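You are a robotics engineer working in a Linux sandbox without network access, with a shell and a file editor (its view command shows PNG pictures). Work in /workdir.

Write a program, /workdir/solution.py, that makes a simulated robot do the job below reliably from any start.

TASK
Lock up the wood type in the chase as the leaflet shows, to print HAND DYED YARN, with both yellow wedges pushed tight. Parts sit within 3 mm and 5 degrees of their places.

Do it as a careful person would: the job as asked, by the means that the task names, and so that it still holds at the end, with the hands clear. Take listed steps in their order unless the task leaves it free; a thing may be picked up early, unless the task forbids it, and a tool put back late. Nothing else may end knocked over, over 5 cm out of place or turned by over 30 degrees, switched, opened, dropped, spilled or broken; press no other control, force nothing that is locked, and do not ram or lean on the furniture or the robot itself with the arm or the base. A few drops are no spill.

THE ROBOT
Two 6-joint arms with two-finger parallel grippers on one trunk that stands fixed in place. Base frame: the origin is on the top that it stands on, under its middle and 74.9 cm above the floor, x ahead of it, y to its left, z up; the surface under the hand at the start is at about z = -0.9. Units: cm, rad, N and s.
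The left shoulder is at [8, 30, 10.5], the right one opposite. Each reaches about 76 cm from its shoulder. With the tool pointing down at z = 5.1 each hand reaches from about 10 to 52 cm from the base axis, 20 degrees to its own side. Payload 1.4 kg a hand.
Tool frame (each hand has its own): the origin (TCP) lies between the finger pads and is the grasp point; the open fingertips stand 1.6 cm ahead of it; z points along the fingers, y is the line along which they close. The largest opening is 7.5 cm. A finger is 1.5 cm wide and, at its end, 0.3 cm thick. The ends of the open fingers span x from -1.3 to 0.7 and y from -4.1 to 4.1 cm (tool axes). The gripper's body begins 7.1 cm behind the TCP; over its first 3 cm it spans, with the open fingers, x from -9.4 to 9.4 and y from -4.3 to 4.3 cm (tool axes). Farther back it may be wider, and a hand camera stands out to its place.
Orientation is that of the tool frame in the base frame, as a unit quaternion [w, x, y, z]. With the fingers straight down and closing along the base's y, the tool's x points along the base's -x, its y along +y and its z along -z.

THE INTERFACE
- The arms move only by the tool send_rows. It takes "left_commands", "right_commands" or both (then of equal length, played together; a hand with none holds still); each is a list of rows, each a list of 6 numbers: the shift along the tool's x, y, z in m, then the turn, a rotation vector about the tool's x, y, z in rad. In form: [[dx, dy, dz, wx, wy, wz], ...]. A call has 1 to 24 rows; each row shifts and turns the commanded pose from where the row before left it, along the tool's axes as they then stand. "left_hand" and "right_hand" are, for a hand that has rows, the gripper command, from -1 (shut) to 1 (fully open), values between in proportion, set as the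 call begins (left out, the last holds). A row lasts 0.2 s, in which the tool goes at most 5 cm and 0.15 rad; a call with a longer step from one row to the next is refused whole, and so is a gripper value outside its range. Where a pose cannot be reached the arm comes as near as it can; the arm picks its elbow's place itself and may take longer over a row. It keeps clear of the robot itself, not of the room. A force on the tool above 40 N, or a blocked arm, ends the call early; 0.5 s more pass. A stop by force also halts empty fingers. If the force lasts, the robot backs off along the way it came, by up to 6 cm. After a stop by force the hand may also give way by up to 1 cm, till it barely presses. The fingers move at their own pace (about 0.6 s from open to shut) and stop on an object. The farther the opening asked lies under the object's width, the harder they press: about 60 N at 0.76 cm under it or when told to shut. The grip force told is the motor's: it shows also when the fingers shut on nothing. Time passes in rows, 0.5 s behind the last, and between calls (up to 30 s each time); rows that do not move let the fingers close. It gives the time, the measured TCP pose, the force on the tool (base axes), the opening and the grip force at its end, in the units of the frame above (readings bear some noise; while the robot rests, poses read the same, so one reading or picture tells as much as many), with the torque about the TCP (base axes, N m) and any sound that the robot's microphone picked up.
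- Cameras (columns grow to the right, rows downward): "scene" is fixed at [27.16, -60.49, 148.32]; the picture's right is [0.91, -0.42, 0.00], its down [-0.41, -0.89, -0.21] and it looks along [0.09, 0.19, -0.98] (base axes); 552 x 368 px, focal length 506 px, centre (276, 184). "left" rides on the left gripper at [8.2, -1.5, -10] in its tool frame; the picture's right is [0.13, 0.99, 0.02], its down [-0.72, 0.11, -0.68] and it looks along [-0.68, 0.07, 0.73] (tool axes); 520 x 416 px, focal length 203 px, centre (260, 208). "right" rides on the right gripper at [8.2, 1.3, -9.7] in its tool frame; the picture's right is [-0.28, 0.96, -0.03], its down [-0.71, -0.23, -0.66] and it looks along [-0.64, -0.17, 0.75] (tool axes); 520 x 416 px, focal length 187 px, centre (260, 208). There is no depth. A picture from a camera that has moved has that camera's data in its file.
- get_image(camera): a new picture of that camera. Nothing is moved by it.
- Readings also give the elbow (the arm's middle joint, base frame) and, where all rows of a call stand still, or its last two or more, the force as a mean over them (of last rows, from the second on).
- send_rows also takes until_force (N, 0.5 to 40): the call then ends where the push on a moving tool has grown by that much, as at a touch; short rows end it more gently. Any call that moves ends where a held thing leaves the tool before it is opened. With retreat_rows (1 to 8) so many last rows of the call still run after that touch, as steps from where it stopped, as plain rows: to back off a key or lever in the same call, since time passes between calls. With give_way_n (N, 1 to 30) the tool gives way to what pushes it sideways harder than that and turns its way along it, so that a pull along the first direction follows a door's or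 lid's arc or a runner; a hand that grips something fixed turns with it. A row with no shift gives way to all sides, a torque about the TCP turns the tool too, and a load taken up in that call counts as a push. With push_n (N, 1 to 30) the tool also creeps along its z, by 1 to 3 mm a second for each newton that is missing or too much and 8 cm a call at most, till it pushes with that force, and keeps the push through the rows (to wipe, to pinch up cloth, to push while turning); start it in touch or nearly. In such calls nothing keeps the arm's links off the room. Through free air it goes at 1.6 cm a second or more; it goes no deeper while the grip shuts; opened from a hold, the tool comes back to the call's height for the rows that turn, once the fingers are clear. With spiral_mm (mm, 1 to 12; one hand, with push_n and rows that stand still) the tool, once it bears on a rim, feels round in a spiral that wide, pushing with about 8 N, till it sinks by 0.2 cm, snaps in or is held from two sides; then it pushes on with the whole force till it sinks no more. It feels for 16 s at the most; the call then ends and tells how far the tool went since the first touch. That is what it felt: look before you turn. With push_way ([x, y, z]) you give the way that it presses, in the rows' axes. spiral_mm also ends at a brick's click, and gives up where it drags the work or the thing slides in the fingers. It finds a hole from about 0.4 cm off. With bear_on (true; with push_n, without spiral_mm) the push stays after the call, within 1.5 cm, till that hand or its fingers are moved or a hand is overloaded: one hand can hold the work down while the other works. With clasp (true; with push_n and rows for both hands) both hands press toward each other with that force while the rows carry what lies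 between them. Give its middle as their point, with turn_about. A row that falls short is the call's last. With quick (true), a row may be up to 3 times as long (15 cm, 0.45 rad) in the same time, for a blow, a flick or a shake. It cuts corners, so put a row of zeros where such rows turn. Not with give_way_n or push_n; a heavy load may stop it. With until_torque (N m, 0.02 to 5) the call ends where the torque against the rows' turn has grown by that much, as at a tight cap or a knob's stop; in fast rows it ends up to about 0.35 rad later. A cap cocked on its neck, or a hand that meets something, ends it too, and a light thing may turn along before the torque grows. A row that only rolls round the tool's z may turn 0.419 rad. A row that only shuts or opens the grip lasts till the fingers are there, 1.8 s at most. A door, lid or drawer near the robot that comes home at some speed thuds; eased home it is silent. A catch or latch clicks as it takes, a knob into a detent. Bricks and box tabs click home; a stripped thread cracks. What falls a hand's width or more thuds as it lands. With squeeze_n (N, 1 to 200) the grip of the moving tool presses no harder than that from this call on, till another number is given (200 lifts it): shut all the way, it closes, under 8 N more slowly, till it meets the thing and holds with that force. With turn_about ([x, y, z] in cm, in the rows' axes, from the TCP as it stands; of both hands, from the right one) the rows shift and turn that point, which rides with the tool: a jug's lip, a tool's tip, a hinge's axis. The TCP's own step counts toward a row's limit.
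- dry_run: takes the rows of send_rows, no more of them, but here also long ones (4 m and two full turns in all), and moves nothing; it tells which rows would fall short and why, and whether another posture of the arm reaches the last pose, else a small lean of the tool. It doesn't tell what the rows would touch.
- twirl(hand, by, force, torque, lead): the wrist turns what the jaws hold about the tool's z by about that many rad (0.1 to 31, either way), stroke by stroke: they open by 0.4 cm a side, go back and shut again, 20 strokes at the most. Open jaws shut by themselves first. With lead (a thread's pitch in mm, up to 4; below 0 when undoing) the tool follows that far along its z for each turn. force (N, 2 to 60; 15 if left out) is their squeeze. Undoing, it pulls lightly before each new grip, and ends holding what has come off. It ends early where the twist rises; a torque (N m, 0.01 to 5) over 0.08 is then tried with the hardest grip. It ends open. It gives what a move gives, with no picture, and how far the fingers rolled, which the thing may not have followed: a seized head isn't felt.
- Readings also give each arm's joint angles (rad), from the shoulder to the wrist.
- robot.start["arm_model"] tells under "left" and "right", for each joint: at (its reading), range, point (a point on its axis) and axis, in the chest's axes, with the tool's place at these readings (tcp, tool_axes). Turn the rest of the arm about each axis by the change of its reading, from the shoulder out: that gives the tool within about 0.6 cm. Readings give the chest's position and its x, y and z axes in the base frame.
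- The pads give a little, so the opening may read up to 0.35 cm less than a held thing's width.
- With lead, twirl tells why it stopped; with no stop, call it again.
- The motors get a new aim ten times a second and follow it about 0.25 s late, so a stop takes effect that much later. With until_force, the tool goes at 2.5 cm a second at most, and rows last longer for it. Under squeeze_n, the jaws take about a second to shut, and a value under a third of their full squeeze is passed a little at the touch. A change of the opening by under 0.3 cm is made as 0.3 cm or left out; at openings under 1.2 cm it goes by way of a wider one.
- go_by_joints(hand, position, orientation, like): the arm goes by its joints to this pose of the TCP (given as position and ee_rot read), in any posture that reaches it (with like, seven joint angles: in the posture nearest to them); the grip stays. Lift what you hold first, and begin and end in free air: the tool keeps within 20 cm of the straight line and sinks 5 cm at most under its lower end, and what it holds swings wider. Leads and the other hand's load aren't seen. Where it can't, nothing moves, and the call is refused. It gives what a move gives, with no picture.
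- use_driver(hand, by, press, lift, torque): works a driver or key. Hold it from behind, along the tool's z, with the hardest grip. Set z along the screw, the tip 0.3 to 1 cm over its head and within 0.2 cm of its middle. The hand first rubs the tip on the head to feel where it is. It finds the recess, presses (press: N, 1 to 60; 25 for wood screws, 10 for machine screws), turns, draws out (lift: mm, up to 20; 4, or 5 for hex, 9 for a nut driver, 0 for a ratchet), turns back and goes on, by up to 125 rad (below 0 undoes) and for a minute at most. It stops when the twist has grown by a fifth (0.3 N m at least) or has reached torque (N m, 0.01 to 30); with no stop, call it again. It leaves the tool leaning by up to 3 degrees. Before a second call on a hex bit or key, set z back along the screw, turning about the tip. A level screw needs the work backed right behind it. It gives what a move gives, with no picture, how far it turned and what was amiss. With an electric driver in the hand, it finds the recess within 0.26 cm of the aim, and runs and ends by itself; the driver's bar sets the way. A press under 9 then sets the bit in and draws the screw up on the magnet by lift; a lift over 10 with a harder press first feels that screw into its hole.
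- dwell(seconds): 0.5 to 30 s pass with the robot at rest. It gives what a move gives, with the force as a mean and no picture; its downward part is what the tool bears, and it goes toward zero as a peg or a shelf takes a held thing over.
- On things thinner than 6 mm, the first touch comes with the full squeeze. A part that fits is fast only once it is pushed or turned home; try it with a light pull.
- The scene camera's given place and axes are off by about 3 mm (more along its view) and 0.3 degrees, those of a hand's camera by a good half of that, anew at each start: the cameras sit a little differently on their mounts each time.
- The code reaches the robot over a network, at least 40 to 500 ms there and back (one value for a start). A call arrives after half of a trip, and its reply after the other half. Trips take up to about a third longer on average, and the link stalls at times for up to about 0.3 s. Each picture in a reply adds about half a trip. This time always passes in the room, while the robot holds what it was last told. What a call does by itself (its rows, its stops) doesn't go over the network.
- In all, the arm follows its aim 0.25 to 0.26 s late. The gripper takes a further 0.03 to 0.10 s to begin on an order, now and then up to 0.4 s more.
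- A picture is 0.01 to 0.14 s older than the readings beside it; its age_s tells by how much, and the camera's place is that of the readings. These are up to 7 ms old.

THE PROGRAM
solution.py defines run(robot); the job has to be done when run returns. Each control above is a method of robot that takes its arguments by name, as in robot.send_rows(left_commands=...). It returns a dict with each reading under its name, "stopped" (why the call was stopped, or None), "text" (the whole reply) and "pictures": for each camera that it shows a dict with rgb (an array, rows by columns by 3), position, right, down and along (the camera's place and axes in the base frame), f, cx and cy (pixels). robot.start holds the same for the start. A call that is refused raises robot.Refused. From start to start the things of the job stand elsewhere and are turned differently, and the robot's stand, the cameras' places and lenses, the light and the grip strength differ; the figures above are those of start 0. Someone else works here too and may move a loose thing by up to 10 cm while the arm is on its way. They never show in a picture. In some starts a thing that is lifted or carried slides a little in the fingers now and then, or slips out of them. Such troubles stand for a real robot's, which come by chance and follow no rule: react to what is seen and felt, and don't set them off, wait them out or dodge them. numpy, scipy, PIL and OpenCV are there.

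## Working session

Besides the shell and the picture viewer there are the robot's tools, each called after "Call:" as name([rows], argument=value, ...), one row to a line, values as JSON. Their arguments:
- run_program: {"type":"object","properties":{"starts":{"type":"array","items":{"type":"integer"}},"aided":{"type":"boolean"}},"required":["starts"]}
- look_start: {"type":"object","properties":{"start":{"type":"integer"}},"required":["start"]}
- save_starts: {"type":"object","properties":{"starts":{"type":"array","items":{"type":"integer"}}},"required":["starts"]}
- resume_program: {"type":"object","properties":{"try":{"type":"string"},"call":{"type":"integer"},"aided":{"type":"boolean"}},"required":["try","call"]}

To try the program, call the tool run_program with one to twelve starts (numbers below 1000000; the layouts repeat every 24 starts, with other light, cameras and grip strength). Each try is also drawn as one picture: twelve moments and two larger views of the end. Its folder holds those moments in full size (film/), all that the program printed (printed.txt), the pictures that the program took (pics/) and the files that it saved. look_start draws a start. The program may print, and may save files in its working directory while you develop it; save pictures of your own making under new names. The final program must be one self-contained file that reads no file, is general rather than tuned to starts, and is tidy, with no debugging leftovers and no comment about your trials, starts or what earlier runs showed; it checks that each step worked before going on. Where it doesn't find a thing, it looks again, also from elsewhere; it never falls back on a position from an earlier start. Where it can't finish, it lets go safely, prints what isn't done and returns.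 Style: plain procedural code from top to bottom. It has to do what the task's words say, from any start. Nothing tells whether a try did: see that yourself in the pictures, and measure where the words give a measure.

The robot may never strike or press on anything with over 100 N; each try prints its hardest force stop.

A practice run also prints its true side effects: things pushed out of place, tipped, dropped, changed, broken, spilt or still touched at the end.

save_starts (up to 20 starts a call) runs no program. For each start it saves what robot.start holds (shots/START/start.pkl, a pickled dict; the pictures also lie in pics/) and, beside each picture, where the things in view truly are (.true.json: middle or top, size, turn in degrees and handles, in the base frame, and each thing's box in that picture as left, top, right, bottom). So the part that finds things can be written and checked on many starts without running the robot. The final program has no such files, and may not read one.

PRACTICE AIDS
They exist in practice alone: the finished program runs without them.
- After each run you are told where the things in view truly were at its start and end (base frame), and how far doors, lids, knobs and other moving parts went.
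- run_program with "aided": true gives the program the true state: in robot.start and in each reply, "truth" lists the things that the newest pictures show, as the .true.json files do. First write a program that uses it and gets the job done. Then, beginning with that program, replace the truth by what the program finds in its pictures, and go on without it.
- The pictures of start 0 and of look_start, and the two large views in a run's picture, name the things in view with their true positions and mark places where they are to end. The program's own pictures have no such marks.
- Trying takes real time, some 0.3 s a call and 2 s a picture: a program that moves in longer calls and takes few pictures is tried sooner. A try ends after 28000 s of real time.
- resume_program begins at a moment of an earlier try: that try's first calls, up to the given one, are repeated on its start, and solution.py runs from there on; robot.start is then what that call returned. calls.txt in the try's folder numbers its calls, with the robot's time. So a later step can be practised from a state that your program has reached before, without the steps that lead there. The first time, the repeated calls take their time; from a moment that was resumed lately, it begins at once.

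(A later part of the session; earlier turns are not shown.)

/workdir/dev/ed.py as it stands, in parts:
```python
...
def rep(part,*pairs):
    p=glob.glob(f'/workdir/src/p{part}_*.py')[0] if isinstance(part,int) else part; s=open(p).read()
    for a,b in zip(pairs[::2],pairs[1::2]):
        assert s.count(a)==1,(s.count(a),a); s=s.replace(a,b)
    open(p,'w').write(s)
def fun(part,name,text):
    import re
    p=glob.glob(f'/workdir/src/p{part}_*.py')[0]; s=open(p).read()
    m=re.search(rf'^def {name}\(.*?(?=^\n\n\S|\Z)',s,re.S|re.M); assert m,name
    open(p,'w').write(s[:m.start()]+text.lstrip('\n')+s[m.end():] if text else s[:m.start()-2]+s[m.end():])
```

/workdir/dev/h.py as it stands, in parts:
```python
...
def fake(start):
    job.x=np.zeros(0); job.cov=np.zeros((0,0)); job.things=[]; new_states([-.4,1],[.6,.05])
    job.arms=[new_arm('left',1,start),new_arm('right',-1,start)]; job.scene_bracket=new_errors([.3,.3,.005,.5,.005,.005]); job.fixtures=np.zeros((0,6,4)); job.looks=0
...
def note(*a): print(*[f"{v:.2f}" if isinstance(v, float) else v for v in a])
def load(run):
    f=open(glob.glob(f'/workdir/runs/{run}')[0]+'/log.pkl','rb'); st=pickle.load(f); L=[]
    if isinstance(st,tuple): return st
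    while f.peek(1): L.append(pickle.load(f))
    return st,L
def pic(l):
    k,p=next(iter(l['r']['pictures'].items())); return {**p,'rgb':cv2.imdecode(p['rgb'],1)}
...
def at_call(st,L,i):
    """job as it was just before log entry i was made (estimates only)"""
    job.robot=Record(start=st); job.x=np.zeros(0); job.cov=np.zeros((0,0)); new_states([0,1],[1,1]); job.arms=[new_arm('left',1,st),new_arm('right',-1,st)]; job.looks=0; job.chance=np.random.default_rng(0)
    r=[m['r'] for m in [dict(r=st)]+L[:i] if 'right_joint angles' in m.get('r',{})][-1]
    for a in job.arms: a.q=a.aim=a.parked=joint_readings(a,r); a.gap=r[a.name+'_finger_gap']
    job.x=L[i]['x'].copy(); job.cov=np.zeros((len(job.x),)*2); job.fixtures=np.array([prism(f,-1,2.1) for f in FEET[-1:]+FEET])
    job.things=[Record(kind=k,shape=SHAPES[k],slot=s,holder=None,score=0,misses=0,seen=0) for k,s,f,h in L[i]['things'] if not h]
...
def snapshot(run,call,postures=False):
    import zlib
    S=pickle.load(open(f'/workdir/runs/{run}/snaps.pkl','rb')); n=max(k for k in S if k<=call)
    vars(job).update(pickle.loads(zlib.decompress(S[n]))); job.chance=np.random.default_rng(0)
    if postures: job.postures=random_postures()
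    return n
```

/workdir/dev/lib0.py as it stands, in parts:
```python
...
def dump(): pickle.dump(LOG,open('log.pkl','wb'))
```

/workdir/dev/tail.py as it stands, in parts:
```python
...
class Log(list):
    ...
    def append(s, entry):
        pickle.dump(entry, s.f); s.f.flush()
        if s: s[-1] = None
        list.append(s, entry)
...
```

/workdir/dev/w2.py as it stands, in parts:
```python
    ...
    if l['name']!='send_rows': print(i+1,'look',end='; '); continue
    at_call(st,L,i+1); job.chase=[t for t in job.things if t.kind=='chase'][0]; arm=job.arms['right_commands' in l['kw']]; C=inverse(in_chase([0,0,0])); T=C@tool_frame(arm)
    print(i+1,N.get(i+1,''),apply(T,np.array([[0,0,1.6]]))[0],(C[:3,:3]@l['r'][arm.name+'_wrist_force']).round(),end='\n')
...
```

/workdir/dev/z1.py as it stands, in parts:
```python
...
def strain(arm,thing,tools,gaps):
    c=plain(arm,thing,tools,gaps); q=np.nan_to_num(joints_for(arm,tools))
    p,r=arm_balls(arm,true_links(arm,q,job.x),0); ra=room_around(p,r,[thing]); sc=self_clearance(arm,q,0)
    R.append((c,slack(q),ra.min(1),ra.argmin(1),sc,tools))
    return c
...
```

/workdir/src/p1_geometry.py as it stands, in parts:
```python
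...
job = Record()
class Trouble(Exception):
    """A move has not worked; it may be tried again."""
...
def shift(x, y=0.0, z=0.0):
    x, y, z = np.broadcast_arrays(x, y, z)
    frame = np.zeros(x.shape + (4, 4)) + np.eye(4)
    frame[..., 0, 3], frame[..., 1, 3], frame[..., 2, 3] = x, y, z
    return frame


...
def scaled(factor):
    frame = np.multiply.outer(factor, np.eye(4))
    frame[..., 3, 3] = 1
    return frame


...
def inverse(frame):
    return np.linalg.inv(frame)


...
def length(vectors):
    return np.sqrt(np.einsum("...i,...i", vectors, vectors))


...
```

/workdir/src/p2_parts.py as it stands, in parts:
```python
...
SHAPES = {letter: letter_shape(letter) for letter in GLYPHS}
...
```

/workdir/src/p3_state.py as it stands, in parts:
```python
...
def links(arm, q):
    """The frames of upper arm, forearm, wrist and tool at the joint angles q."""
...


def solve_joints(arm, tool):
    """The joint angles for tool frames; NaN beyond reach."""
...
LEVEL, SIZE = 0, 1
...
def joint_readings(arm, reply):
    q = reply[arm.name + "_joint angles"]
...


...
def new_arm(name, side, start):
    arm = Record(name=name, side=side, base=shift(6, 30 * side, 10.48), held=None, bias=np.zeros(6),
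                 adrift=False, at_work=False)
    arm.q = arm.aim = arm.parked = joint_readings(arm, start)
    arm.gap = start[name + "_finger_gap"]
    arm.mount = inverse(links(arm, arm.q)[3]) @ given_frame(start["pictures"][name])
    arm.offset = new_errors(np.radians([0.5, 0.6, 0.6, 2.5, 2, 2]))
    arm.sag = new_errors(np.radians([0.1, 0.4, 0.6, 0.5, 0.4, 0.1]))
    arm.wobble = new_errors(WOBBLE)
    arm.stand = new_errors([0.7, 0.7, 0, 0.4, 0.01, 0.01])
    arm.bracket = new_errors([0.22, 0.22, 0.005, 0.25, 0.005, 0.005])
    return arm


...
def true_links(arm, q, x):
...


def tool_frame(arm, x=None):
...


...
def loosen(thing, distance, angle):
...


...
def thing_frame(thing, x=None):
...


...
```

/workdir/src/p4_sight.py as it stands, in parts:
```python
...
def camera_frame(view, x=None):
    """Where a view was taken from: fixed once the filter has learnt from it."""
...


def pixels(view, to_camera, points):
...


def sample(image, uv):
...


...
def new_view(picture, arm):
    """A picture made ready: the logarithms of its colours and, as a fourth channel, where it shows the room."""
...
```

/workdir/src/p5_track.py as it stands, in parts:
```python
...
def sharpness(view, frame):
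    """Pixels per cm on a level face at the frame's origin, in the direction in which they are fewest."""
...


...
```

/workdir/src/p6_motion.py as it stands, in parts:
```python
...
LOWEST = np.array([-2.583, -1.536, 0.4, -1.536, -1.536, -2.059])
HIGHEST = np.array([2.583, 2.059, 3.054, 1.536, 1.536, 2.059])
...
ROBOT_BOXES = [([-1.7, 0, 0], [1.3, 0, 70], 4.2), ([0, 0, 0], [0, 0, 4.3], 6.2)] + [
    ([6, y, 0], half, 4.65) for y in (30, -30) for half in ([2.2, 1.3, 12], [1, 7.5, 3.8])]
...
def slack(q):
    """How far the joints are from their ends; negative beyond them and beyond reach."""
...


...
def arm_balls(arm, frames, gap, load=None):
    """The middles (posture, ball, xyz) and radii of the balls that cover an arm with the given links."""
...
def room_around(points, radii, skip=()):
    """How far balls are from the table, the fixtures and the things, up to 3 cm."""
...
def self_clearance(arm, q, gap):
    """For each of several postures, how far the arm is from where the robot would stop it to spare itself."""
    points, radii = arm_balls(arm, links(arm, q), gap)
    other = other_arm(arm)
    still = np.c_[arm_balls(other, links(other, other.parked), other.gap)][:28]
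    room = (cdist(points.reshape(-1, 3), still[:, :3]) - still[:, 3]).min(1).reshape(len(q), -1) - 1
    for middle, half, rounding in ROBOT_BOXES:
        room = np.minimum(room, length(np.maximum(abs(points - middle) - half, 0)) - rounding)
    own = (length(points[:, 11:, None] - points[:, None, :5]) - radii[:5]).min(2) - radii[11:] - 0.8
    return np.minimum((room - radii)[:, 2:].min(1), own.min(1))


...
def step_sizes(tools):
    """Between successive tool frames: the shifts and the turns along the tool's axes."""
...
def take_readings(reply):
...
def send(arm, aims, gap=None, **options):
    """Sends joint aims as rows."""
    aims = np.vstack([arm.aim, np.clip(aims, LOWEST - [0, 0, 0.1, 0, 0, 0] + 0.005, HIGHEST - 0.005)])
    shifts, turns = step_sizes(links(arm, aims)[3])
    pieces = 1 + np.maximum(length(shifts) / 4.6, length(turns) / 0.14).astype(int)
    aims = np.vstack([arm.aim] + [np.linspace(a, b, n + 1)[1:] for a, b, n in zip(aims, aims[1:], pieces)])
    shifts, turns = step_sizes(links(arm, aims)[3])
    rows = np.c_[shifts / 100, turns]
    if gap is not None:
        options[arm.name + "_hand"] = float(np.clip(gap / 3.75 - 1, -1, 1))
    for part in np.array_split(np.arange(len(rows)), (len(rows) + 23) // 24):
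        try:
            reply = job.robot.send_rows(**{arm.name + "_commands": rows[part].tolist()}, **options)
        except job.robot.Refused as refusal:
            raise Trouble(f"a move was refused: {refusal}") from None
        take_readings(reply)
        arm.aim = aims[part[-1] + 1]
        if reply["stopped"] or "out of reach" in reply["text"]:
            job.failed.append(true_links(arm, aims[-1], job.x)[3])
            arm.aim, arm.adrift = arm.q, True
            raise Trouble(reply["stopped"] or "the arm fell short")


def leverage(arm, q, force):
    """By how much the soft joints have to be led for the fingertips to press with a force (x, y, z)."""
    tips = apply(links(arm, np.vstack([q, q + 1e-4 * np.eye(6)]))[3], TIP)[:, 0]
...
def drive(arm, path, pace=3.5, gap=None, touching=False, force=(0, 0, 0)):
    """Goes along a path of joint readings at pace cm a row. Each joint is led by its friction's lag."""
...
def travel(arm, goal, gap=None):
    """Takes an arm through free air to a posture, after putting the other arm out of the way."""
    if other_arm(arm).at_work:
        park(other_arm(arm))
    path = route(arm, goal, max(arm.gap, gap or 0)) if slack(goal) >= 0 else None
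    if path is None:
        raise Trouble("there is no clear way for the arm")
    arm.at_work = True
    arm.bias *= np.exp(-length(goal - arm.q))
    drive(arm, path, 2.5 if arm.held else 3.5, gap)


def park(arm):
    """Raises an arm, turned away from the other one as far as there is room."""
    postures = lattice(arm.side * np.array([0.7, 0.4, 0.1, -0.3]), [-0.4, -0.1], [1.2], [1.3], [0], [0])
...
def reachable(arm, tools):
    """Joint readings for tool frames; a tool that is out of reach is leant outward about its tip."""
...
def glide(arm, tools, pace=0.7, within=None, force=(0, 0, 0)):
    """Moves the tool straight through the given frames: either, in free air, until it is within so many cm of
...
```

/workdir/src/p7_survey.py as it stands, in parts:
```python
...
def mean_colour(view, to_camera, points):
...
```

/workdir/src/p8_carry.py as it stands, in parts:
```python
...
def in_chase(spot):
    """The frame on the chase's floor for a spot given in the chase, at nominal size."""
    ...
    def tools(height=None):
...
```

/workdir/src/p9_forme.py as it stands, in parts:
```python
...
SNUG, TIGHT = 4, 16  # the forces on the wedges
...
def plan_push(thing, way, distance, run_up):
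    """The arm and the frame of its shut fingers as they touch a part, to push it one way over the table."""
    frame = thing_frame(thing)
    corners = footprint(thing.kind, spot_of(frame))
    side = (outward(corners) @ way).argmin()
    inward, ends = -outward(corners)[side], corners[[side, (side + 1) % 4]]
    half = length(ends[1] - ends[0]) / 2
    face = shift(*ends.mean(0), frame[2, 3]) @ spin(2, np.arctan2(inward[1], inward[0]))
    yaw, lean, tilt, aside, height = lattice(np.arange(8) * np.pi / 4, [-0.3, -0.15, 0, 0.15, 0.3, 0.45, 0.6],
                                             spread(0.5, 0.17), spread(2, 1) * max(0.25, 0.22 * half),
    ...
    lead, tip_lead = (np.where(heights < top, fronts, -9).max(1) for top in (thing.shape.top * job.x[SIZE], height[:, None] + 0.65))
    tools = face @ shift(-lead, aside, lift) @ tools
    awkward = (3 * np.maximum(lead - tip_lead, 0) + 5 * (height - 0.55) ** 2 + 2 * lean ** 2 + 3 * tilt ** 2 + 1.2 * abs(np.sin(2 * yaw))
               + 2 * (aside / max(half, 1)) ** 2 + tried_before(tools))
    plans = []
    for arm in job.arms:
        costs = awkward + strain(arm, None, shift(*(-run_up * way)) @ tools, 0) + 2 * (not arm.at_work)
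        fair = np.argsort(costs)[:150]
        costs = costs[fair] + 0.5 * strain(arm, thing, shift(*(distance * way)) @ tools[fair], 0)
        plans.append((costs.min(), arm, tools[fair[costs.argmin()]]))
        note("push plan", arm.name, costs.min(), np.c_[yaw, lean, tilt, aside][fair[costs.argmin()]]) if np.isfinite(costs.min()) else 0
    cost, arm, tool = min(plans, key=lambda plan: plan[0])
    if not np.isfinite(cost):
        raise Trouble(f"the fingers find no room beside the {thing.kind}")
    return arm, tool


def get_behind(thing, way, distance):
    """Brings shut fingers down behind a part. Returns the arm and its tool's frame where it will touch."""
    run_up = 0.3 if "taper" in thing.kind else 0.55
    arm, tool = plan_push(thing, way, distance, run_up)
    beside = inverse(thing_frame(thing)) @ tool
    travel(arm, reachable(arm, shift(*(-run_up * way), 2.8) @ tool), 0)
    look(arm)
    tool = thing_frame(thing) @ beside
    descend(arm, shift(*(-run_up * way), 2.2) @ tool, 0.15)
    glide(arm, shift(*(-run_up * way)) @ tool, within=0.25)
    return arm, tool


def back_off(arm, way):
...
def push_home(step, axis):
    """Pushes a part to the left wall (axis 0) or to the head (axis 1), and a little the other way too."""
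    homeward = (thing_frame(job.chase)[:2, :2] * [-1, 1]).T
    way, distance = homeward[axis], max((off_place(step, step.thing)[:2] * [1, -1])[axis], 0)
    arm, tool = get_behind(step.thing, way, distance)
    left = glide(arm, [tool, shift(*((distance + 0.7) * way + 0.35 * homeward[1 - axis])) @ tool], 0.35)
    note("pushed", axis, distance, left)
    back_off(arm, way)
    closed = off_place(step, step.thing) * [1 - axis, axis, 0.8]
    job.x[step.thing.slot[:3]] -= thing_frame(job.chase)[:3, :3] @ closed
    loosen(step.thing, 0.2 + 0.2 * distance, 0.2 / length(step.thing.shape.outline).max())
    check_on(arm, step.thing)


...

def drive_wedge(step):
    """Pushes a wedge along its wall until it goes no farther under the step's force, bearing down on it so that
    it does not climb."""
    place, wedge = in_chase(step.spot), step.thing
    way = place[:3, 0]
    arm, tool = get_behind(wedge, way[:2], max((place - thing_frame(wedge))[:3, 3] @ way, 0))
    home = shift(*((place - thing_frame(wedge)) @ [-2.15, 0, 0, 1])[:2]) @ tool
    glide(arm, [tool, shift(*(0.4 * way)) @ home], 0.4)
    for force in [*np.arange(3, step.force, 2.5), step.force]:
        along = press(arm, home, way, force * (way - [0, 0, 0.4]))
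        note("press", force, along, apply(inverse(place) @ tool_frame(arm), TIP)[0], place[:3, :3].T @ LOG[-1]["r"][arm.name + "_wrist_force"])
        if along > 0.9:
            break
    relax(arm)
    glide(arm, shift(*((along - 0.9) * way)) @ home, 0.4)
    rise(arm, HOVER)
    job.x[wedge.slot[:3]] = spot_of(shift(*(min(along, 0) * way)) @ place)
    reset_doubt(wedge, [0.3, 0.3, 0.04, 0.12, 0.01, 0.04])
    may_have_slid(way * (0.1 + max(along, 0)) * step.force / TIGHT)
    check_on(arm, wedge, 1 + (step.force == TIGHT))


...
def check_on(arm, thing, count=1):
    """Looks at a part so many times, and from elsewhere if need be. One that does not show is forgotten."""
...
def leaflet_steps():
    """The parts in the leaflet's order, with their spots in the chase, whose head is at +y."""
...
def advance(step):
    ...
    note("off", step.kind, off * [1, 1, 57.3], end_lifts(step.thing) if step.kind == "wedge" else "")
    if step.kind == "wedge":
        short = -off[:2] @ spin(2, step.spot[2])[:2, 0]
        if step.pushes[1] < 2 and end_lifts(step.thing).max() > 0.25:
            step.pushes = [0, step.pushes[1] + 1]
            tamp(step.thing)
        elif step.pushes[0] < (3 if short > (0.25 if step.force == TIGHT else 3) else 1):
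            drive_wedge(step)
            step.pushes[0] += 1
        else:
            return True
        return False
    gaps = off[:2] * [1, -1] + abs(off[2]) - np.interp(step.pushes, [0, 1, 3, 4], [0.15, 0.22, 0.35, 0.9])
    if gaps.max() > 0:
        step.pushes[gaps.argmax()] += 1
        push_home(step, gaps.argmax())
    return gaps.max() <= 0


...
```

View /workdir/v/a.png

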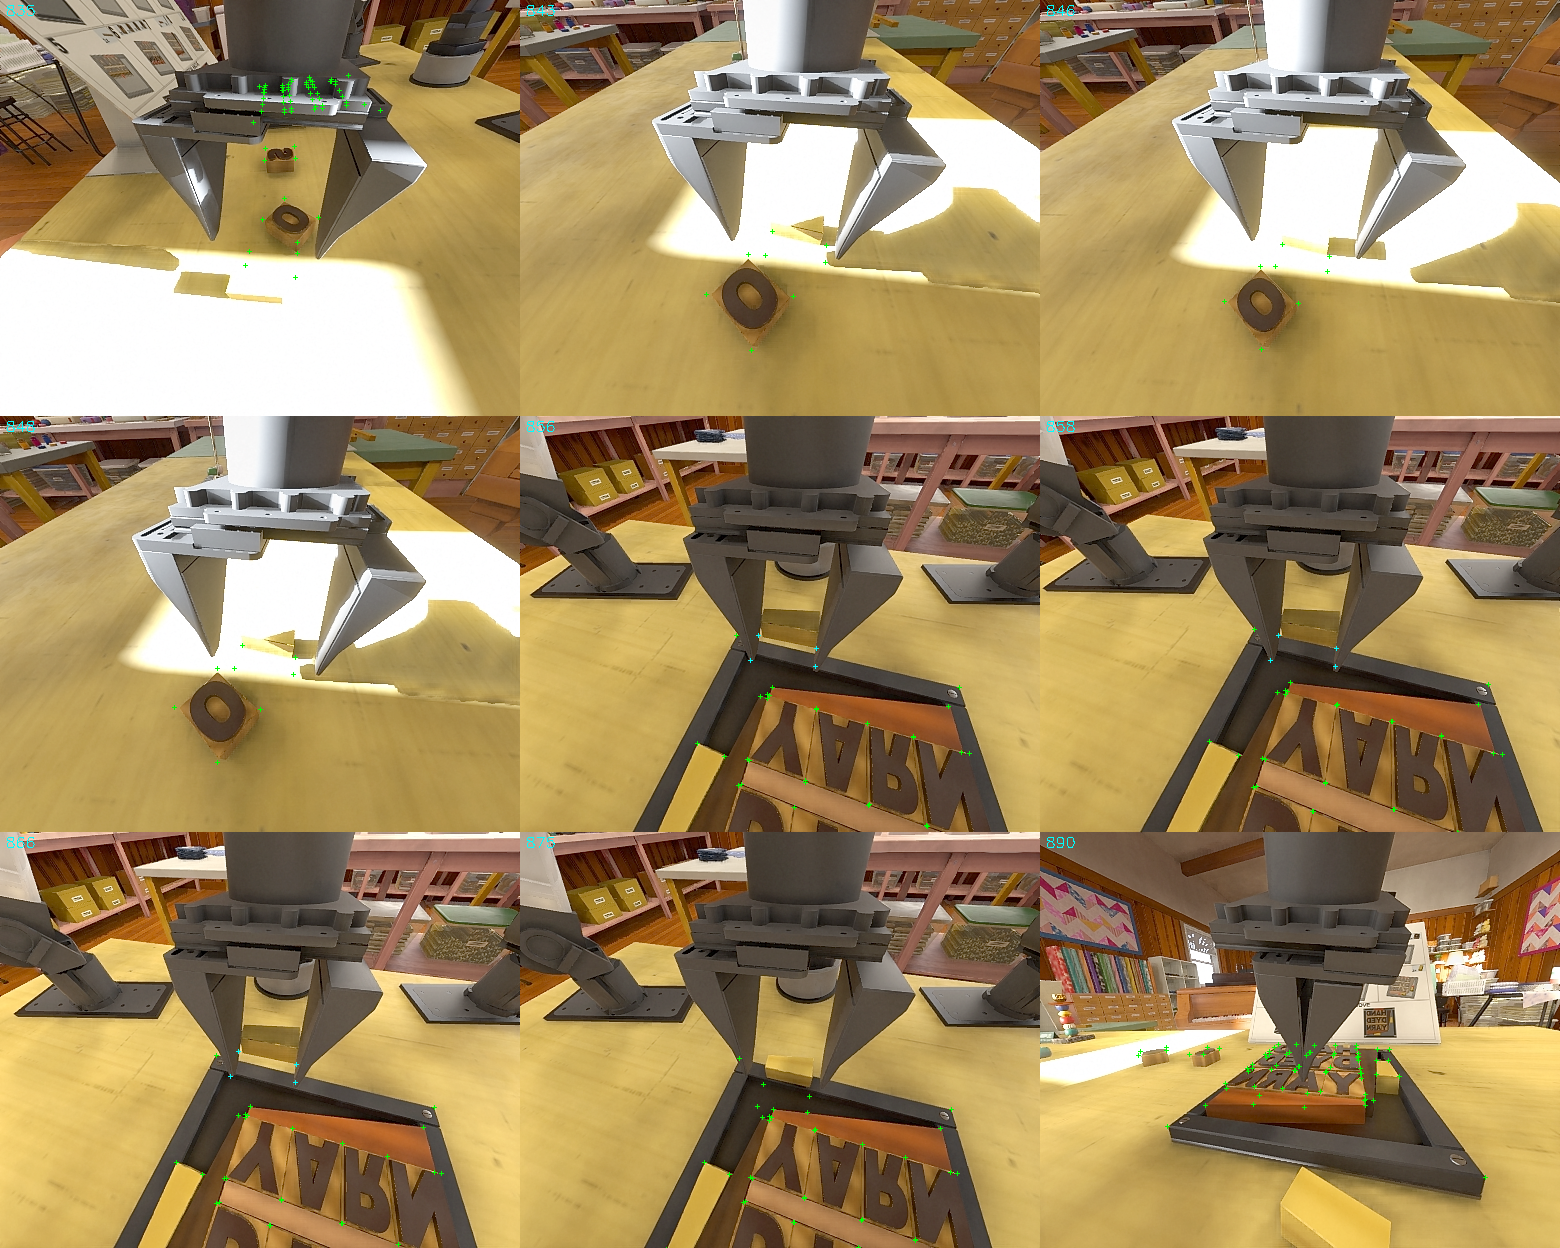

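```bash
cd /workdir && awk '$1>=335 && $1<=380' runs/021_start22/notes.txt | cut -c1-150; cat > dev/z5.py <<'E'
exec(open('dev/h.py').read())
st,L=load('021_start22'); snapshot('021_start22',356); arm=job.arms[1]; print('leaflet',job.leaflet,'left parked',job.arms[0].q)
for i in (354,355,356,360,366,369,370,371):
    l=L[i-1]
    if l['name']=='get_image': continue
    q=joint_readings(arm,l['r'])[None]; p,r=arm_balls(arm,true_links(arm,q,job.x),2); ra=room_around(p,r)
    d=[np.min(length(np.maximum(abs(p[0,5:11]-m)-h,0))-ro-r[5:11]) for m,h,ro in ROBOT_BOXES]
    print(i,q[0],'elbow',l['r']['right_elbow'],p[0,5],'room',ra[0,:11].min().round(1),'boxes',np.round(d,1),self_clearance(arm,q,2),'leant' in l['r']['text'])
E
python dev/z5.py; python dev/show.py 021_start5 a 1002 1008 1019 1042 1053 1054
```

```text
335 descend [ 0.1  -0.05  0.14]
336 slid -0.01 0.54 0.54
337 descend [-0.05 -0.09 -0.18]
339 descend [-0.17 -0.07 -0.02]
340 descend [-0.02  0.16  0.1 ]
341 descend [-0.01  0.1  -0.18]
345 off Y [ 0.07 -1.35 -0.27] 
345 push plan left 2.28 [ 3.14  0.   -0.17  0.  ]
345 push plan right 0.39 [1.57 0.15 0.17 0.  ]
349 descend [ 0.08 -0.07 -0.07]
351 pushed 1 1.35 [0.61 0.22 0.13]
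353 off Y [ 0.01 -0.03  0.41] 
353 off D loose
353 fetch D [ 6.35 15.86  1.47] right 5.95 at [-0.21 -0.09  2.45] z [ 0.24  0.1  -0.97] y [0.  1.  0.1]
361 descend [-0.36 -0.13 -0.34]
368 descend [-0.14 -0.28 -0.37]
369 grip D 4.03 4.00
370 deliver [0.41]
373 slid -0.15 0.57 0.57
375 descend [ 0.02 -0.07 -0.12]
376 slid -0.15 0.57 0.57
377 descend [0.13 0.01 0.11]
378 descend [0.12 0.06 0.07]
379 descend [0.14 0.22 0.05]
380 descend [ 0.16  0.14 -0.19]
leaflet [47.2  -4.9   4.84  1.06] left parked [ 0.72 -0.4   1.18  1.31 -0.01 -0.01]
354 [ 1.51  0.7   1.09  1.14  0.13 -0.02] elbow [7.2, -11.11, 30.72] [ 6.95 -7.81 36.2 ] room 3.0 boxes [-0.7 19.8 15.1 19.7 22.8 26.4] [-0.25] False
356 [ 1.51  0.68  1.2   1.    0.13 -0.02] elbow [7.2, -11.4, 30.99] [ 6.97 -7.64 36.13] room 3.0 boxes [-0.7 18.6 13.8 18.  22.9 26.4] [-0.25] True
360 [ 1.51  0.69  1.2   1.    0.13 -0.02] elbow [7.19, -11.19, 30.8] [ 6.98 -7.38 35.92] room 3.0 boxes [-0.7 18.2 13.3 17.4 22.9 26.4] [-0.21] True
366 [ 1.51  0.7   1.26  0.95  0.13 -0.01] elbow [7.11, -10.9, 30.59] [ 6.86 -6.71 35.38] room 3.0 boxes [-0.8 16.6 11.7 15.3 22.9 26.2] [-0.49] True
369 [ 1.51  0.71  1.26  0.95  0.14 -0.01] elbow [7.1, -10.8, 30.51] [ 6.92 -6.62 35.3 ] room 3.0 boxes [-0.7 16.6 11.5 15.3 23.  26.1] [-0.47] True
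370 [ 1.5   0.71  1.09  1.13  0.14 -0.01] elbow [7.32, -10.79, 30.51] [ 7.02 -7.48 35.93] room 3.0 boxes [-0.6 19.5 14.5 19.1 22.8 26.3] [-0.13] False
371 [ 0.92  0.05  1.99  0.94 -0.15 -1.09] elbow [8.01, -27.41, 36.89] [ 10.26 -23.86  41.42] room 3.0 boxes [14.3 25.6 34.7 34.8 19.6 25.3] [6.84] False
```

View /workdir/v/a.png

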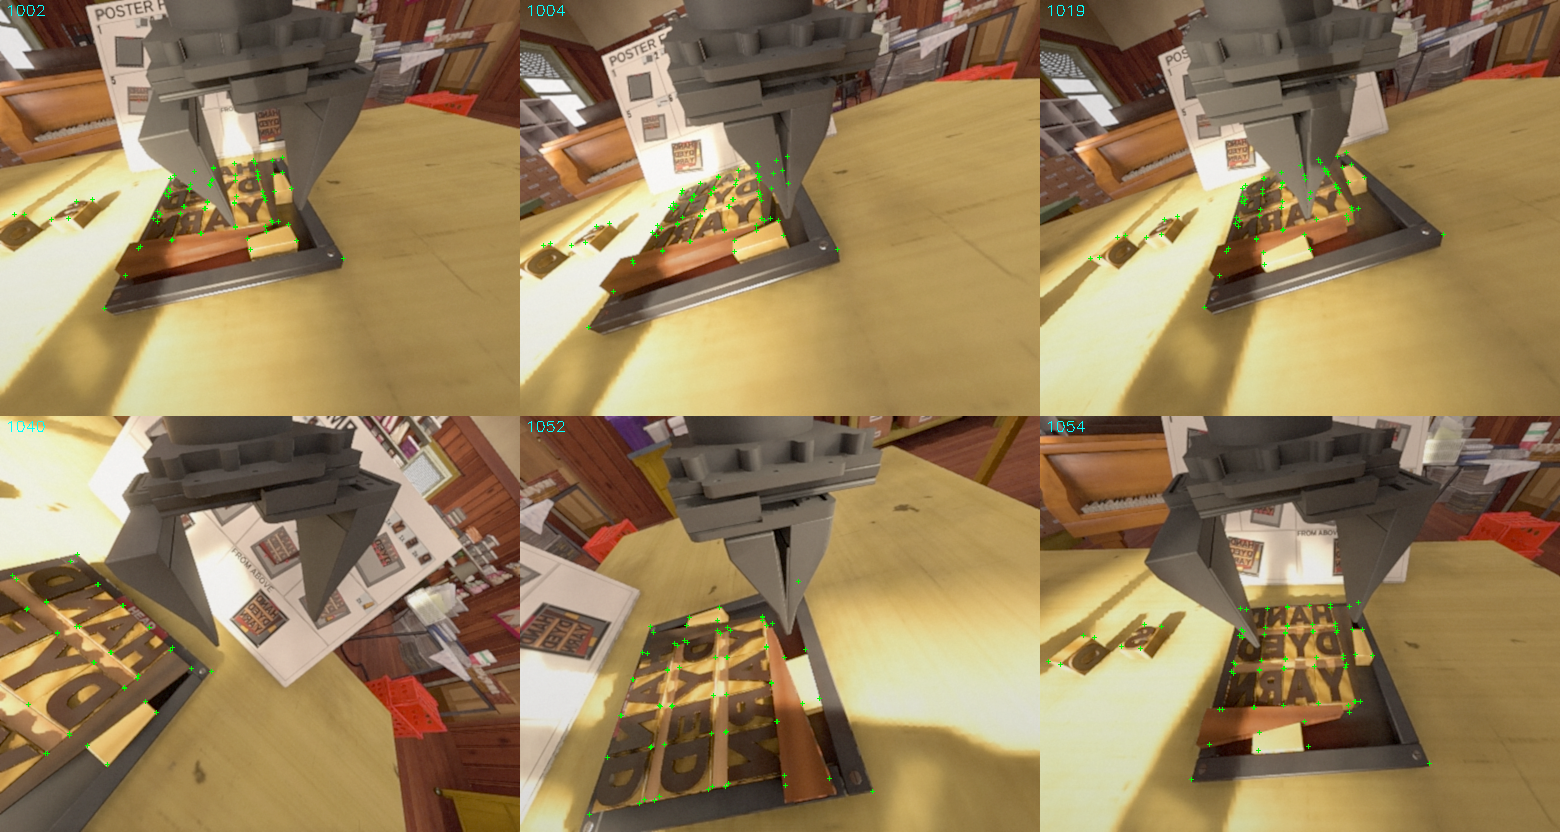

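```bash
cd /workdir && n=$(grep 'off red' runs/021_start5/notes.txt | head -1 | cut -d' ' -f1); awk -v n=$n '$1>=n && $1<=898' runs/021_start5/notes.txt | cut -c1-150
```

```text
759 off dark taper [ 0.07 -0.09  0.27] 
759 off red taper loose
759 fetch red taper [ 38.82 -53.24  -0.35] right 2.72 at [2.75 0.77 2.47] z [ 0.12  0.01 -0.99] y [-0.08  1.    0.  ]
767 descend [ 0.39 -0.26  0.34]
774 descend [ 0.32 -0.24  0.22]
775 grip red taper 1.38 1.36
776 deliver [4.56]
776 relay [ 39.02 -39.95  -0.01] 3.39
778 slid -0.01 0.51 0.51
784 descend [ 0.21 -0.04  0.33]
785 slid -0.01 0.51 0.51
791 descend [ 0.45 -0.01  0.45]
792 descend [ 0.4  -0.03  0.38]
793 descend [ 0.21  0.06 -0.11]
797 off red taper loose
797 fetch red taper [ 38.83 -39.94  -0.01] right 2.59 at [1.53 0.67 2.47] z [-0.12 -0.01 -0.99] y [-0.08  1.    0.  ]
805 descend [ 0.43 -0.1   0.18]
812 descend [ 0.49 -0.02  0.39]
813 grip red taper 1.58 1.62
814 deliver [8.13]
814 relay [ 39.35 -40.09   0.62] 4.26
816 slid -0.01 0.44 0.44
822 descend [ 0.44 -0.04  0.28]
823 slid -0.01 0.45 0.45
829 descend [0.29 0.07 0.26]
830 descend [ 0.43 -0.02  0.25]
831 descend [ 0.32 -0.08 -0.19]
835 off red taper loose
835 fetch red taper [ 38.67 -40.04   0.63] right 2.88 at [1.53 0.67 2.47] z [-0.12 -0.01 -0.99] y [-0.08  1.    0.  ]
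843 descend [ 0.54 -0.09  0.22]
850 descend [ 0.37 -0.09  0.26]
851 grip red taper 1.58 1.57
852 deliver [6.97]
855 slid -0.01 0.38 0.38
861 descend [0.38 0.01 0.22]
862 slid -0.01 0.42 0.42
868 descend [0.34 0.   0.23]
874 descend [0.46 0.01 0.27]
875 descend [0.49 0.   0.16]
876 descend [ 0.64 -0.06 -0.24]
877 descend [ 0.4   0.14 -0.3 ]
878 descend [ 0.38  0.03 -0.59]
882 off red taper [-0.73 -1.28 -7.53] 
882 push plan left 10.28 [ 3.14 -0.3  -0.34  0.  ]
882 push plan right 7.68 [4.71 0.   0.   0.  ]
890 descend [0.2  0.03 0.14]
895 pushed 1 1.28 [0.8  0.53 0.07]
897 off red taper [-0.49 -0.03 -1.57] 
897 off wedge loose
897 fetch wedge [21.25 -3.28  2.68] right 2.21 at [0.   0.11 2.44] z [-0.   -0.12 -0.99] y [ 1. -0.  0.]
```

```bash
cd /workdir && cat > dev/z3.py <<'E'
exec(open('dev/h.py').read())
for run in sys.argv[1:]:
  st,L=load(run); fake(st); a=job.arms[1]
  for name,f in dict(exact=lambda r:r,r4=lambda r:r.round(4),r5=lambda r:r.round(5),r3=lambda r:np.c_[r[:,:3].round(4),r[:,3:].round(3)],
        tiny=lambda r:r*np.repeat(np.c_[length(r[:,:3])>1e-4,length(r[:,3:])>1e-3],3,1)).items():
    T=links(a,a.q)[3]; e=[]
    for i,l in enumerate(L):
        if 'r' not in l or l['name']=='get_image': continue
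        q=joint_readings(a,l['r'])
        if 'right_commands' in l['kw']:
            rows=f(np.array(l['kw']['right_commands'])); R=Rotation.from_rotvec(rows[:,3:]).as_matrix()
            for r,m in zip(rows,R):
                S=shift(*r[:3]*100); S[:3,:3]=m; T=T@S
            M=links(a,q)[3]; e.append((i+1,*(T-M)[:3,3],*np.degrees(Rotation.from_matrix((T@inverse(M))[:3,:3]).as_rotvec()),*M[:2,3]))
    e=np.array(e); print(run,name,[round(float(length(np.median(e[k:k+60,1:4],0))),2) for k in range(0,len(e),60)])
    if name=='exact': print(np.array([np.median(e[k:k+60],0) for k in range(0,len(e),60)]).round(2).tolist())
E
python dev/z3.py 021_start22 021_start5
```

```text
021_start22 exact [0.05, 0.06, 0.25, 0.26, 0.29, 0.5, 1.1, 1.15, 0.47, 1.22, 0.99, 0.76, 0.41]
[[52.0, -0.02, 0.01, 0.04, 0.1, -0.06, 0.09, 27.51, -15.1], [245.5, 0.01, -0.06, 0.01, 0.22, -0.36, 0.06, 24.91, -15.88], [365.5, -0.03, -0.19, -0.17, -0.04, -0.27, 0.1, 20.76, -17.54], [439.5, 0.04, -0.21, -0.15, 0.09, -0.46, 0.0, 19.72, -15.1], [515.5, 0.05, -0.27, -0.09, 0.05, -0.47, 0.14, 17.68, -17.09], [615.0, 0.16, -0.46, -0.07, 0.01, -0.58, 0.01, 22.05, -24.35], [686.5, -0.67, -0.87, -0.08, 0.22, -0.89, -2.04, 33.1, -35.81], [754.5, -0.66, -0.94, 0.11, 0.18, -1.05, -2.05, 32.64, -32.5], [824.5, -0.24, -0.39, -0.1, 0.13, -1.09, -1.97, 16.63, -20.15], [893.5, -0.19, -1.13, 0.41, 0.03, -1.08, -1.96, 38.84, -17.02], [962.5, -0.17, -0.97, 0.05, 0.06, -1.24, -1.89, 39.8, -16.13], [1053.5, 0.42, -0.57, 0.25, 0.22, -1.27, -1.7, 30.45, -1.08], [1096.0, -0.4, -0.08, -0.05, 0.0, -1.23, -1.77, 15.85, -22.57]]
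021_start22 r4 [0.07, 0.16, 0.1, 0.19, 0.14, 0.14, 0.82, 0.79, 0.35, 0.64, 0.51, 0.46, 0.54]
021_start22 r5 [0.05, 0.05, 0.26, 0.27, 0.3, 0.5, 1.07, 1.13, 0.44, 1.19, 0.96, 0.76, 0.38]
021_start22 r3 [0.18, 0.34, 0.25, 0.38, 0.42, 0.71, 0.95, 0.96, 0.77, 1.12, 0.91, 1.78, 0.87]
021_start22 tiny [0.07, 0.1, 0.21, 0.21, 0.25, 0.49, 1.5, 1.51, 0.58, 1.42, 1.29, 0.87, 0.74]
021_start5 exact [0.17, 0.17, 0.17, 0.26, 0.33, 0.24, 0.34, 0.39, 0.42, 0.5, 0.5, 0.47, 0.34, 0.4]
[[83.0, -0.02, 0.04, 0.17, 0.14, -0.09, 0.06, 38.82, -11.73], [170.5, 0.0, 0.11, 0.12, 0.17, -0.06, 0.07, 43.13, -14.81], [249.5, 0.12, 0.1, 0.07, 0.13, -0.27, 0.05, 42.06, -16.29], [327.5, 0.18, 0.14, 0.12, 0.27, -0.16, 0.12, 40.53, -16.4], [400.5, 0.27, 0.17, 0.09, 0.19, -0.16, 0.19, 46.08, -38.6], [476.0, 0.17, 0.12, 0.12, 0.23, -0.18, 0.22, 36.3, -18.47], [551.5, 0.31, 0.09, 0.11, 0.17, -0.17, 0.19, 47.24, -33.66], [620.5, 0.35, 0.06, 0.16, 0.28, -0.14, 0.26, 38.04, -23.07], [691.5, 0.36, 0.09, 0.18, 0.33, -0.08, 0.36, 39.55, -24.68], [761.0, 0.44, 0.08, 0.24, 0.16, -0.18, 0.37, 41.05, -38.99], [829.5, 0.46, 0.01, 0.2, 0.17, -0.18, 0.36, 39.06, -38.89], [897.0, 0.44, 0.0, 0.17, 0.22, -0.24, 0.26, 34.78, -24.21], [967.5, 0.33, -0.01, 0.09, 0.43, -0.1, 0.24, 38.53, -18.14], [1029.0, 0.39, 0.07, 0.01, 0.33, -0.26, 0.39, 39.96, -25.06]]
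021_start5 r4 [0.1, 0.1, 0.08, 0.06, 0.09, 0.05, 0.1, 0.03, 0.07, 0.13, 0.16, 0.05, 0.07, 0.13]
021_start5 r5 [0.17, 0.16, 0.17, 0.26, 0.33, 0.23, 0.33, 0.38, 0.41, 0.5, 0.5, 0.48, 0.35, 0.42]
021_start5 r3 [0.13, 0.16, 0.49, 0.59, 0.7, 0.36, 1.02, 0.72, 0.85, 1.04, 1.06, 0.89, 0.89, 0.96]
021_start5 tiny [0.17, 0.18, 0.36, 0.5, 0.36, 0.64, 0.35, 0.58, 0.56, 0.44, 0.52, 0.68, 0.65, 0.59]
```

```bash
cd /workdir && cat > dev/z3.py <<'E'
exec(open('dev/h.py').read())
for run in sys.argv[1:]:
    st,L=load(run); fake(st); a=job.arms[1]
    T=links(a,a.q)[3]; e=[]
    for i,l in enumerate(L):
        if 'r' not in l or l['name']=='get_image': continue
        q=joint_readings(a,l['r'])
        if 'right_commands' in l['kw']:
            rows=np.array(l['kw']['right_commands']).round(4); R=Rotation.from_rotvec(rows[:,3:]).as_matrix(); Q=[]
            for r,m in zip(rows,R):
                S=shift(*r[:3]*100); S[:3,:3]=m; T=T@S; Q.append(solve_joints(a,T))
            M=links(a,q)[3]; d=np.degrees(Rotation.from_matrix((T@inverse(M))[:3,:3]).as_rotvec())
            if 600<i<690 and abs(d[2])>1.2 and len(e)<3: e.append(1); print(i+1,d,(T-M)[:3,3],q,slack(np.array(Q)).min(),len(rows),l['r']['text'][-130:].replace('\n',' '))
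E
python dev/z3.py 021_start22;  awk '$1>=640 && $1<=675' runs/021_start22/notes.txt | cut -c1-150
```

```text
666 [ 0.54 -0.81 -1.88] [-0.46  0.27 -0.24] [ 0.26 -0.42  2.44  1.18  0.03 -0.88] 0.1197459123372353 18 e tool's z of: [1.047, -0.873] chest position: [0.0, -0.02, 10.52] chest axes: [[1.0, 0.0, 0.0], [0.0, 1.0, 0.0], [0.0, 0.0, 1.0]]
668 [ 0.67 -0.83 -2.02] [-0.38  0.31 -0.19] [ 0.25 -0.43  2.47  1.15  0.03 -0.88] 0.3711815258070752 9 e tool's z of: [0.873, -0.873] chest position: [0.0, -0.02, 10.52] chest axes: [[1.0, 0.0, 0.0], [0.0, 1.0, 0.0], [0.0, 0.0, 1.0]]
669 [ 0.47 -0.94 -2.13] [-0.38  0.21 -0.22] [ 0.25 -0.42  2.47  1.15  0.04 -0.89] 0.39674051057908777 7 e tool's z of: [0.873, -0.873] chest position: [0.0, -0.02, 10.52] chest axes: [[1.0, 0.0, 0.0], [0.0, 1.0, 0.0], [0.0, 0.0, 1.0]]
643 descend [ 0.16 -0.27  0.16]
644 descend [ 0.06 -0.06 -0.07]
645 descend [ 0.06 -0.17 -0.03]
646 descend [ 0.61 -0.07 -0.04]
647 descend [ 0.51 -0.11 -0.35]
651 off dark taper [ 0.77 -0.19  6.05] 
651 push plan left 9.89 [ 1.57 -0.3  -0.17  0.  ]
651 push plan right 5.34 [4.71 0.15 0.17 3.21]
659 descend [ 0.08 -0.29 -0.04]
661 pushed 0 0.77 [ 0.06  0.29 -0.08]
665 off dark taper [ 0.   -0.16  0.26] 
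665 push plan left 6.94 [ 5.5   0.15 -0.34 -0.5 ]
665 push plan right 2.50 [ 5.5  0.   0.  -0.5]
673 descend [-0.36 -0.3  -0.18]
```

```bash
cd /workdir && cat dev/ed.py && cp -r src src_021 && cat > /tmp/e1.py <<'E'
exec(open('dev/ed.py').read())
rep(3,"""bias=np.zeros(6),
                 adrift=False""","""bias=np.zeros(6),
                 unsent=np.zeros(6), adrift=False""")
rep(6,'''    """Sends joint aims as rows."""''','''    """Sends joint aims as rows. Rows have four decimals; what is rounded off goes into the next one."""''',
"""    rows = np.c_[shifts / 100, turns]
""","""    total = arm.unsent + np.cumsum(np.c_[shifts / 100, turns], 0)
    rows, arm.unsent = np.diff(total.round(4), axis=0, prepend=0).round(4), total[-1] - total[-1].round(4)
""",
"""            raise Trouble(reply["stopped"] or "the arm fell short")
""","""            raise Trouble(reply["stopped"] or "the arm fell short")
        if "leant on" in reply["text"]:
            job.failed.append(true_links(arm, aims[-1], job.x)[3])
            raise Trouble("the arm has brushed against something")
""",
"""    return np.minimum((room - radii)[:, 2:].min(1), own.min(1))
""","""    post = length(points[:, 5:11, :2] - [-0.4, 0]) - 10
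    return np.min([(room - radii)[:, 2:].min(1), own.min(1), post.min(1)], 0)
""",
"""    drive(arm, path, 2.5 if arm.held else 3.5, gap)
""","""    drive(arm, path, 2.5 if arm.held else 3.5, gap)
    if length(step_sizes(links(arm, np.array([arm.aim, arm.q]))[3])[0]) > 0.45:
        note("anchor", arm.aim - arm.q)
        anchor(arm, goal)
""")
fun(6,'recover','''def anchor(arm, goal):
    """Goes to a posture by the joints, after which the commanded pose is known for certain."""
    tool = links(arm, goal)[3]
    try:
        reply = job.robot.go_by_joints(hand=arm.name, position=tool[:3, 3].tolist(),
                                       orientation=np.roll(Rotation.from_matrix(tool[:3, :3]).as_quat(), 1).tolist())
    except job.robot.Refused:
        return
    take_readings(reply)
    arm.adrift, arm.bias = bool(reply["stopped"]), np.zeros(6)
    arm.aim = arm.q if arm.adrift else goal
    if arm.held and arm.gap < 0.4:
        raise Trouble(f"the {arm.held.kind} has slipped out")


def recover(arm):
    """After a stop, lifts the hand a little."""
    for lift in (3, 1.5, 5, 0.5):
        if arm.adrift:
            goal = reachable(arm, shift(0, 0, lift) @ tool_frame(arm))
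            anchor(arm, np.clip(arm.q if np.isnan(goal).any() else goal, LOWEST + 0.05, HIGHEST - 0.05))
''')
rep(9,'''    """The arm and the frame of its shut fingers as they touch a part, to push it one way over the table."""''',
'''    """To push a part one way: the arm, the frame of its shut fingers as they touch, and how far they can go."""''',
"""        costs = costs[fair] + 0.5 * strain(arm, thing, shift(*(distance * way)) @ tools[fair], 0)
        plans.append((costs.min(), arm, tools[fair[costs.argmin()]]))
        note("push plan", arm.name, costs.min(), np.c_[yaw, lean, tilt, aside][fair[costs.argmin()]]) if np.isfinite(costs.min()) else 0
    cost, arm, tool = min(plans, key=lambda plan: plan[0])
""","""        for far in [distance, *np.arange(1.5, distance - 1.5, 1.5)]:
            total = costs[fair] + 0.5 * strain(arm, thing, shift(*(far * way)) @ tools[fair], 0) + 2 * (distance - far) ** 0.5
            plans.append((total.min(), arm, tools[fair[total.argmin()]], far))
    cost, *plan = min(plans, key=lambda plan: plan[0])
    note("push plan", plan[0].name, cost, plan[2])
""","""beside the {thing.kind}")
    return arm, tool
""","""beside the {thing.kind}")
    return plan
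""",
'''Returns the arm and its tool's frame where it will touch."""''','''Returns the plan for the push, brought up to date."""''',
"    arm, tool = plan_push(","    arm, tool, far = plan_push(",
"""within=0.25)
    return arm, tool
""","""within=0.25)
    return arm, tool, far
""",
"    arm, tool = get_behind(step.thing","    arm, tool, _ = get_behind(step.thing",
"""    arm, tool = get_behind(wedge, way[:2], max((place - thing_frame(wedge))[:3, 3] @ way, 0))
""","""    distance = max((place - thing_frame(wedge))[:3, 3] @ way, 0)
    arm, tool, far = get_behind(wedge, way[:2], distance)
    if far < distance:
        glide(arm, [tool, shift(*(far * way)) @ tool], 0.4)
        back_off(arm, way[:2])
        job.x[wedge.slot[:2]] += (far - 0.4) * way[:2]
        loosen(wedge, 0.4, 0.05)
        check_on(arm, wedge)
        return
""",
"""    check_on(arm, wedge, 1 + (step.force == TIGHT))
""","""    step.pushes[0] += 1
    check_on(arm, wedge, 1 + (step.force == TIGHT))
""",
"""            drive_wedge(step)
            step.pushes[0] += 1
""","""            drive_wedge(step)
""",
'''bearing down on it so that
    it does not climb."""''','''bearing down on it so that
    it does not climb. Where the hand lacks room for the whole way, it pushes part of the way."""''')
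E
python /tmp/e1.py
cat > dev/z6.py <<'E'
# colours of wedge/strip/taper places in the chase, empty and filled
exec(open('dev/h.py').read())
out=[]
for d in sorted(glob.glob('runs/02[01]_*')):
    try: st,L=load(d[5:]); notes=open(d+'/notes.txt').read().splitlines()
    except Exception: continue
    first=lambda k:min([int(l.split()[0]) for l in notes if ' off '+k in l]+[9999])
    S=leaflet_steps(); w=[int(l.split()[0]) for l in notes if ' press 4 ' in l]+[9999]*2
    span={'strip':(9,first('strip'),first('R')),'dark':(14,first('dark'),first('red')),'red':(15,first('red'),first('wedge')),'w1':(16,first('wedge'),w[0]),'w2':(17,w[0],w[1])}
    for i in range(first('H'),len(L)-1):
        if L[i]['name']!='get_image' or L[i]['kw']['camera']=='scene' or 'x' not in L[i+1]: continue
        if i<first('dark') and i%3: continue
        at_call(st,L,i+1); v=new_view(pic(L[i]),job.arms[L[i]['kw']['camera']=='right']); v.frame=camera_frame(v); job.chase=[t for t in job.things if t.kind=='chase'][0]
        for k,(j,a,b) in span.items():
            if a<=i<=b: continue
            fr=in_chase(S[j].spot)@scaled(job.x[SIZE]); P=SHAPES[S[j].kind].face; C=inverse(v.frame)@fr
            if sharpness(v,fr)>4 and sample(v.image,pixels(v,C,P))[:,3].mean()>.5: out.append((d[5:],i,k,i>b,mean_colour(v,C,P)))
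pickle.dump(out,open('/tmp/col.pkl','wb'))
for k in('strip','dark','red','w1','w2'):
    for f in(0,1):
        c=np.array([o[4] for o in out if o[2]==k and o[3]==f and not(f and k=='w2' and o[0]=='021_start16')])
        print(k,f,len(c),*[np.percentile(c@w,[0,2,50,98,100]) for w in([1,0,-1],[1,0,-.6],[0,1,-.6])])
E
python dev/z6.py
```

```text
import glob
def rep(part,*pairs):
    p=glob.glob(f'/workdir/src/p{part}_*.py')[0] if isinstance(part,int) else part; s=open(p).read()
    for a,b in zip(pairs[::2],pairs[1::2]):
        assert s.count(a)==1,(s.count(a),a); s=s.replace(a,b)
    open(p,'w').write(s)
def fun(part,name,text):
    import re
    p=glob.glob(f'/workdir/src/p{part}_*.py')[0]; s=open(p).read()
    m=re.search(rf'^def {name}\(.*?(?=^\n\n\S|\Z)',s,re.S|re.M); assert m,name
    open(p,'w').write(s[:m.start()]+text.lstrip('\n')+s[m.end():] if text else s[:m.start()-2]+s[m.end():])
strip 0 46 [0.05 0.05 0.2  0.38 0.39] [-0.48 -0.44 -0.37 -0.16 -0.16] [-0.55 -0.55 -0.46 -0.19 -0.15]
strip 1 692 [0.18 0.44 0.66 0.84 0.97] [-0.25 -0.13  0.21  0.42  0.5 ] [-0.43 -0.34 -0.06  0.13  0.23]
dark 0 343 [0.04 0.08 0.21 0.56 0.7 ] [-0.65 -0.6  -0.42 -0.09  0.15] [-0.72 -0.68 -0.53 -0.31 -0.18]
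dark 1 421 [0.13 0.26 0.47 0.67 0.71] [-0.36 -0.33 -0.12  0.16  0.22] [-0.57 -0.53 -0.36 -0.19 -0.17]
red 0 522 [0.04 0.1  0.27 0.7  0.8 ] [-0.71 -0.57 -0.38  0.07  0.22] [-0.76 -0.65 -0.52 -0.19 -0.06]
red 1 309 [0.3  0.43 0.96 1.44 1.52] [-0.02  0.02  0.36  0.74  0.78] [-0.5  -0.46 -0.18  0.07  0.09]
w1 0 559 [-0.01  0.01  0.18  0.5   0.66] [-0.71 -0.66 -0.44 -0.14  0.13] [-0.78 -0.73 -0.54 -0.31  0.15]
w1 1 200 [0.58 0.71 1.01 1.43 1.48] [0.14 0.25 0.51 0.85 0.92] [-0.06  0.04  0.27  0.64  0.7 ]
w2 0 679 [0.02 0.06 0.24 1.01 1.31] [-0.68 -0.64 -0.42  0.43  0.77] [-0.76 -0.71 -0.56 -0.08  0.01]
w2 1 106 [0.28 0.36 1.02 1.38 1.42] [-0.04  0.11  0.54  0.82  0.87] [-0.22 -0.07  0.29  0.62  0.69]
```

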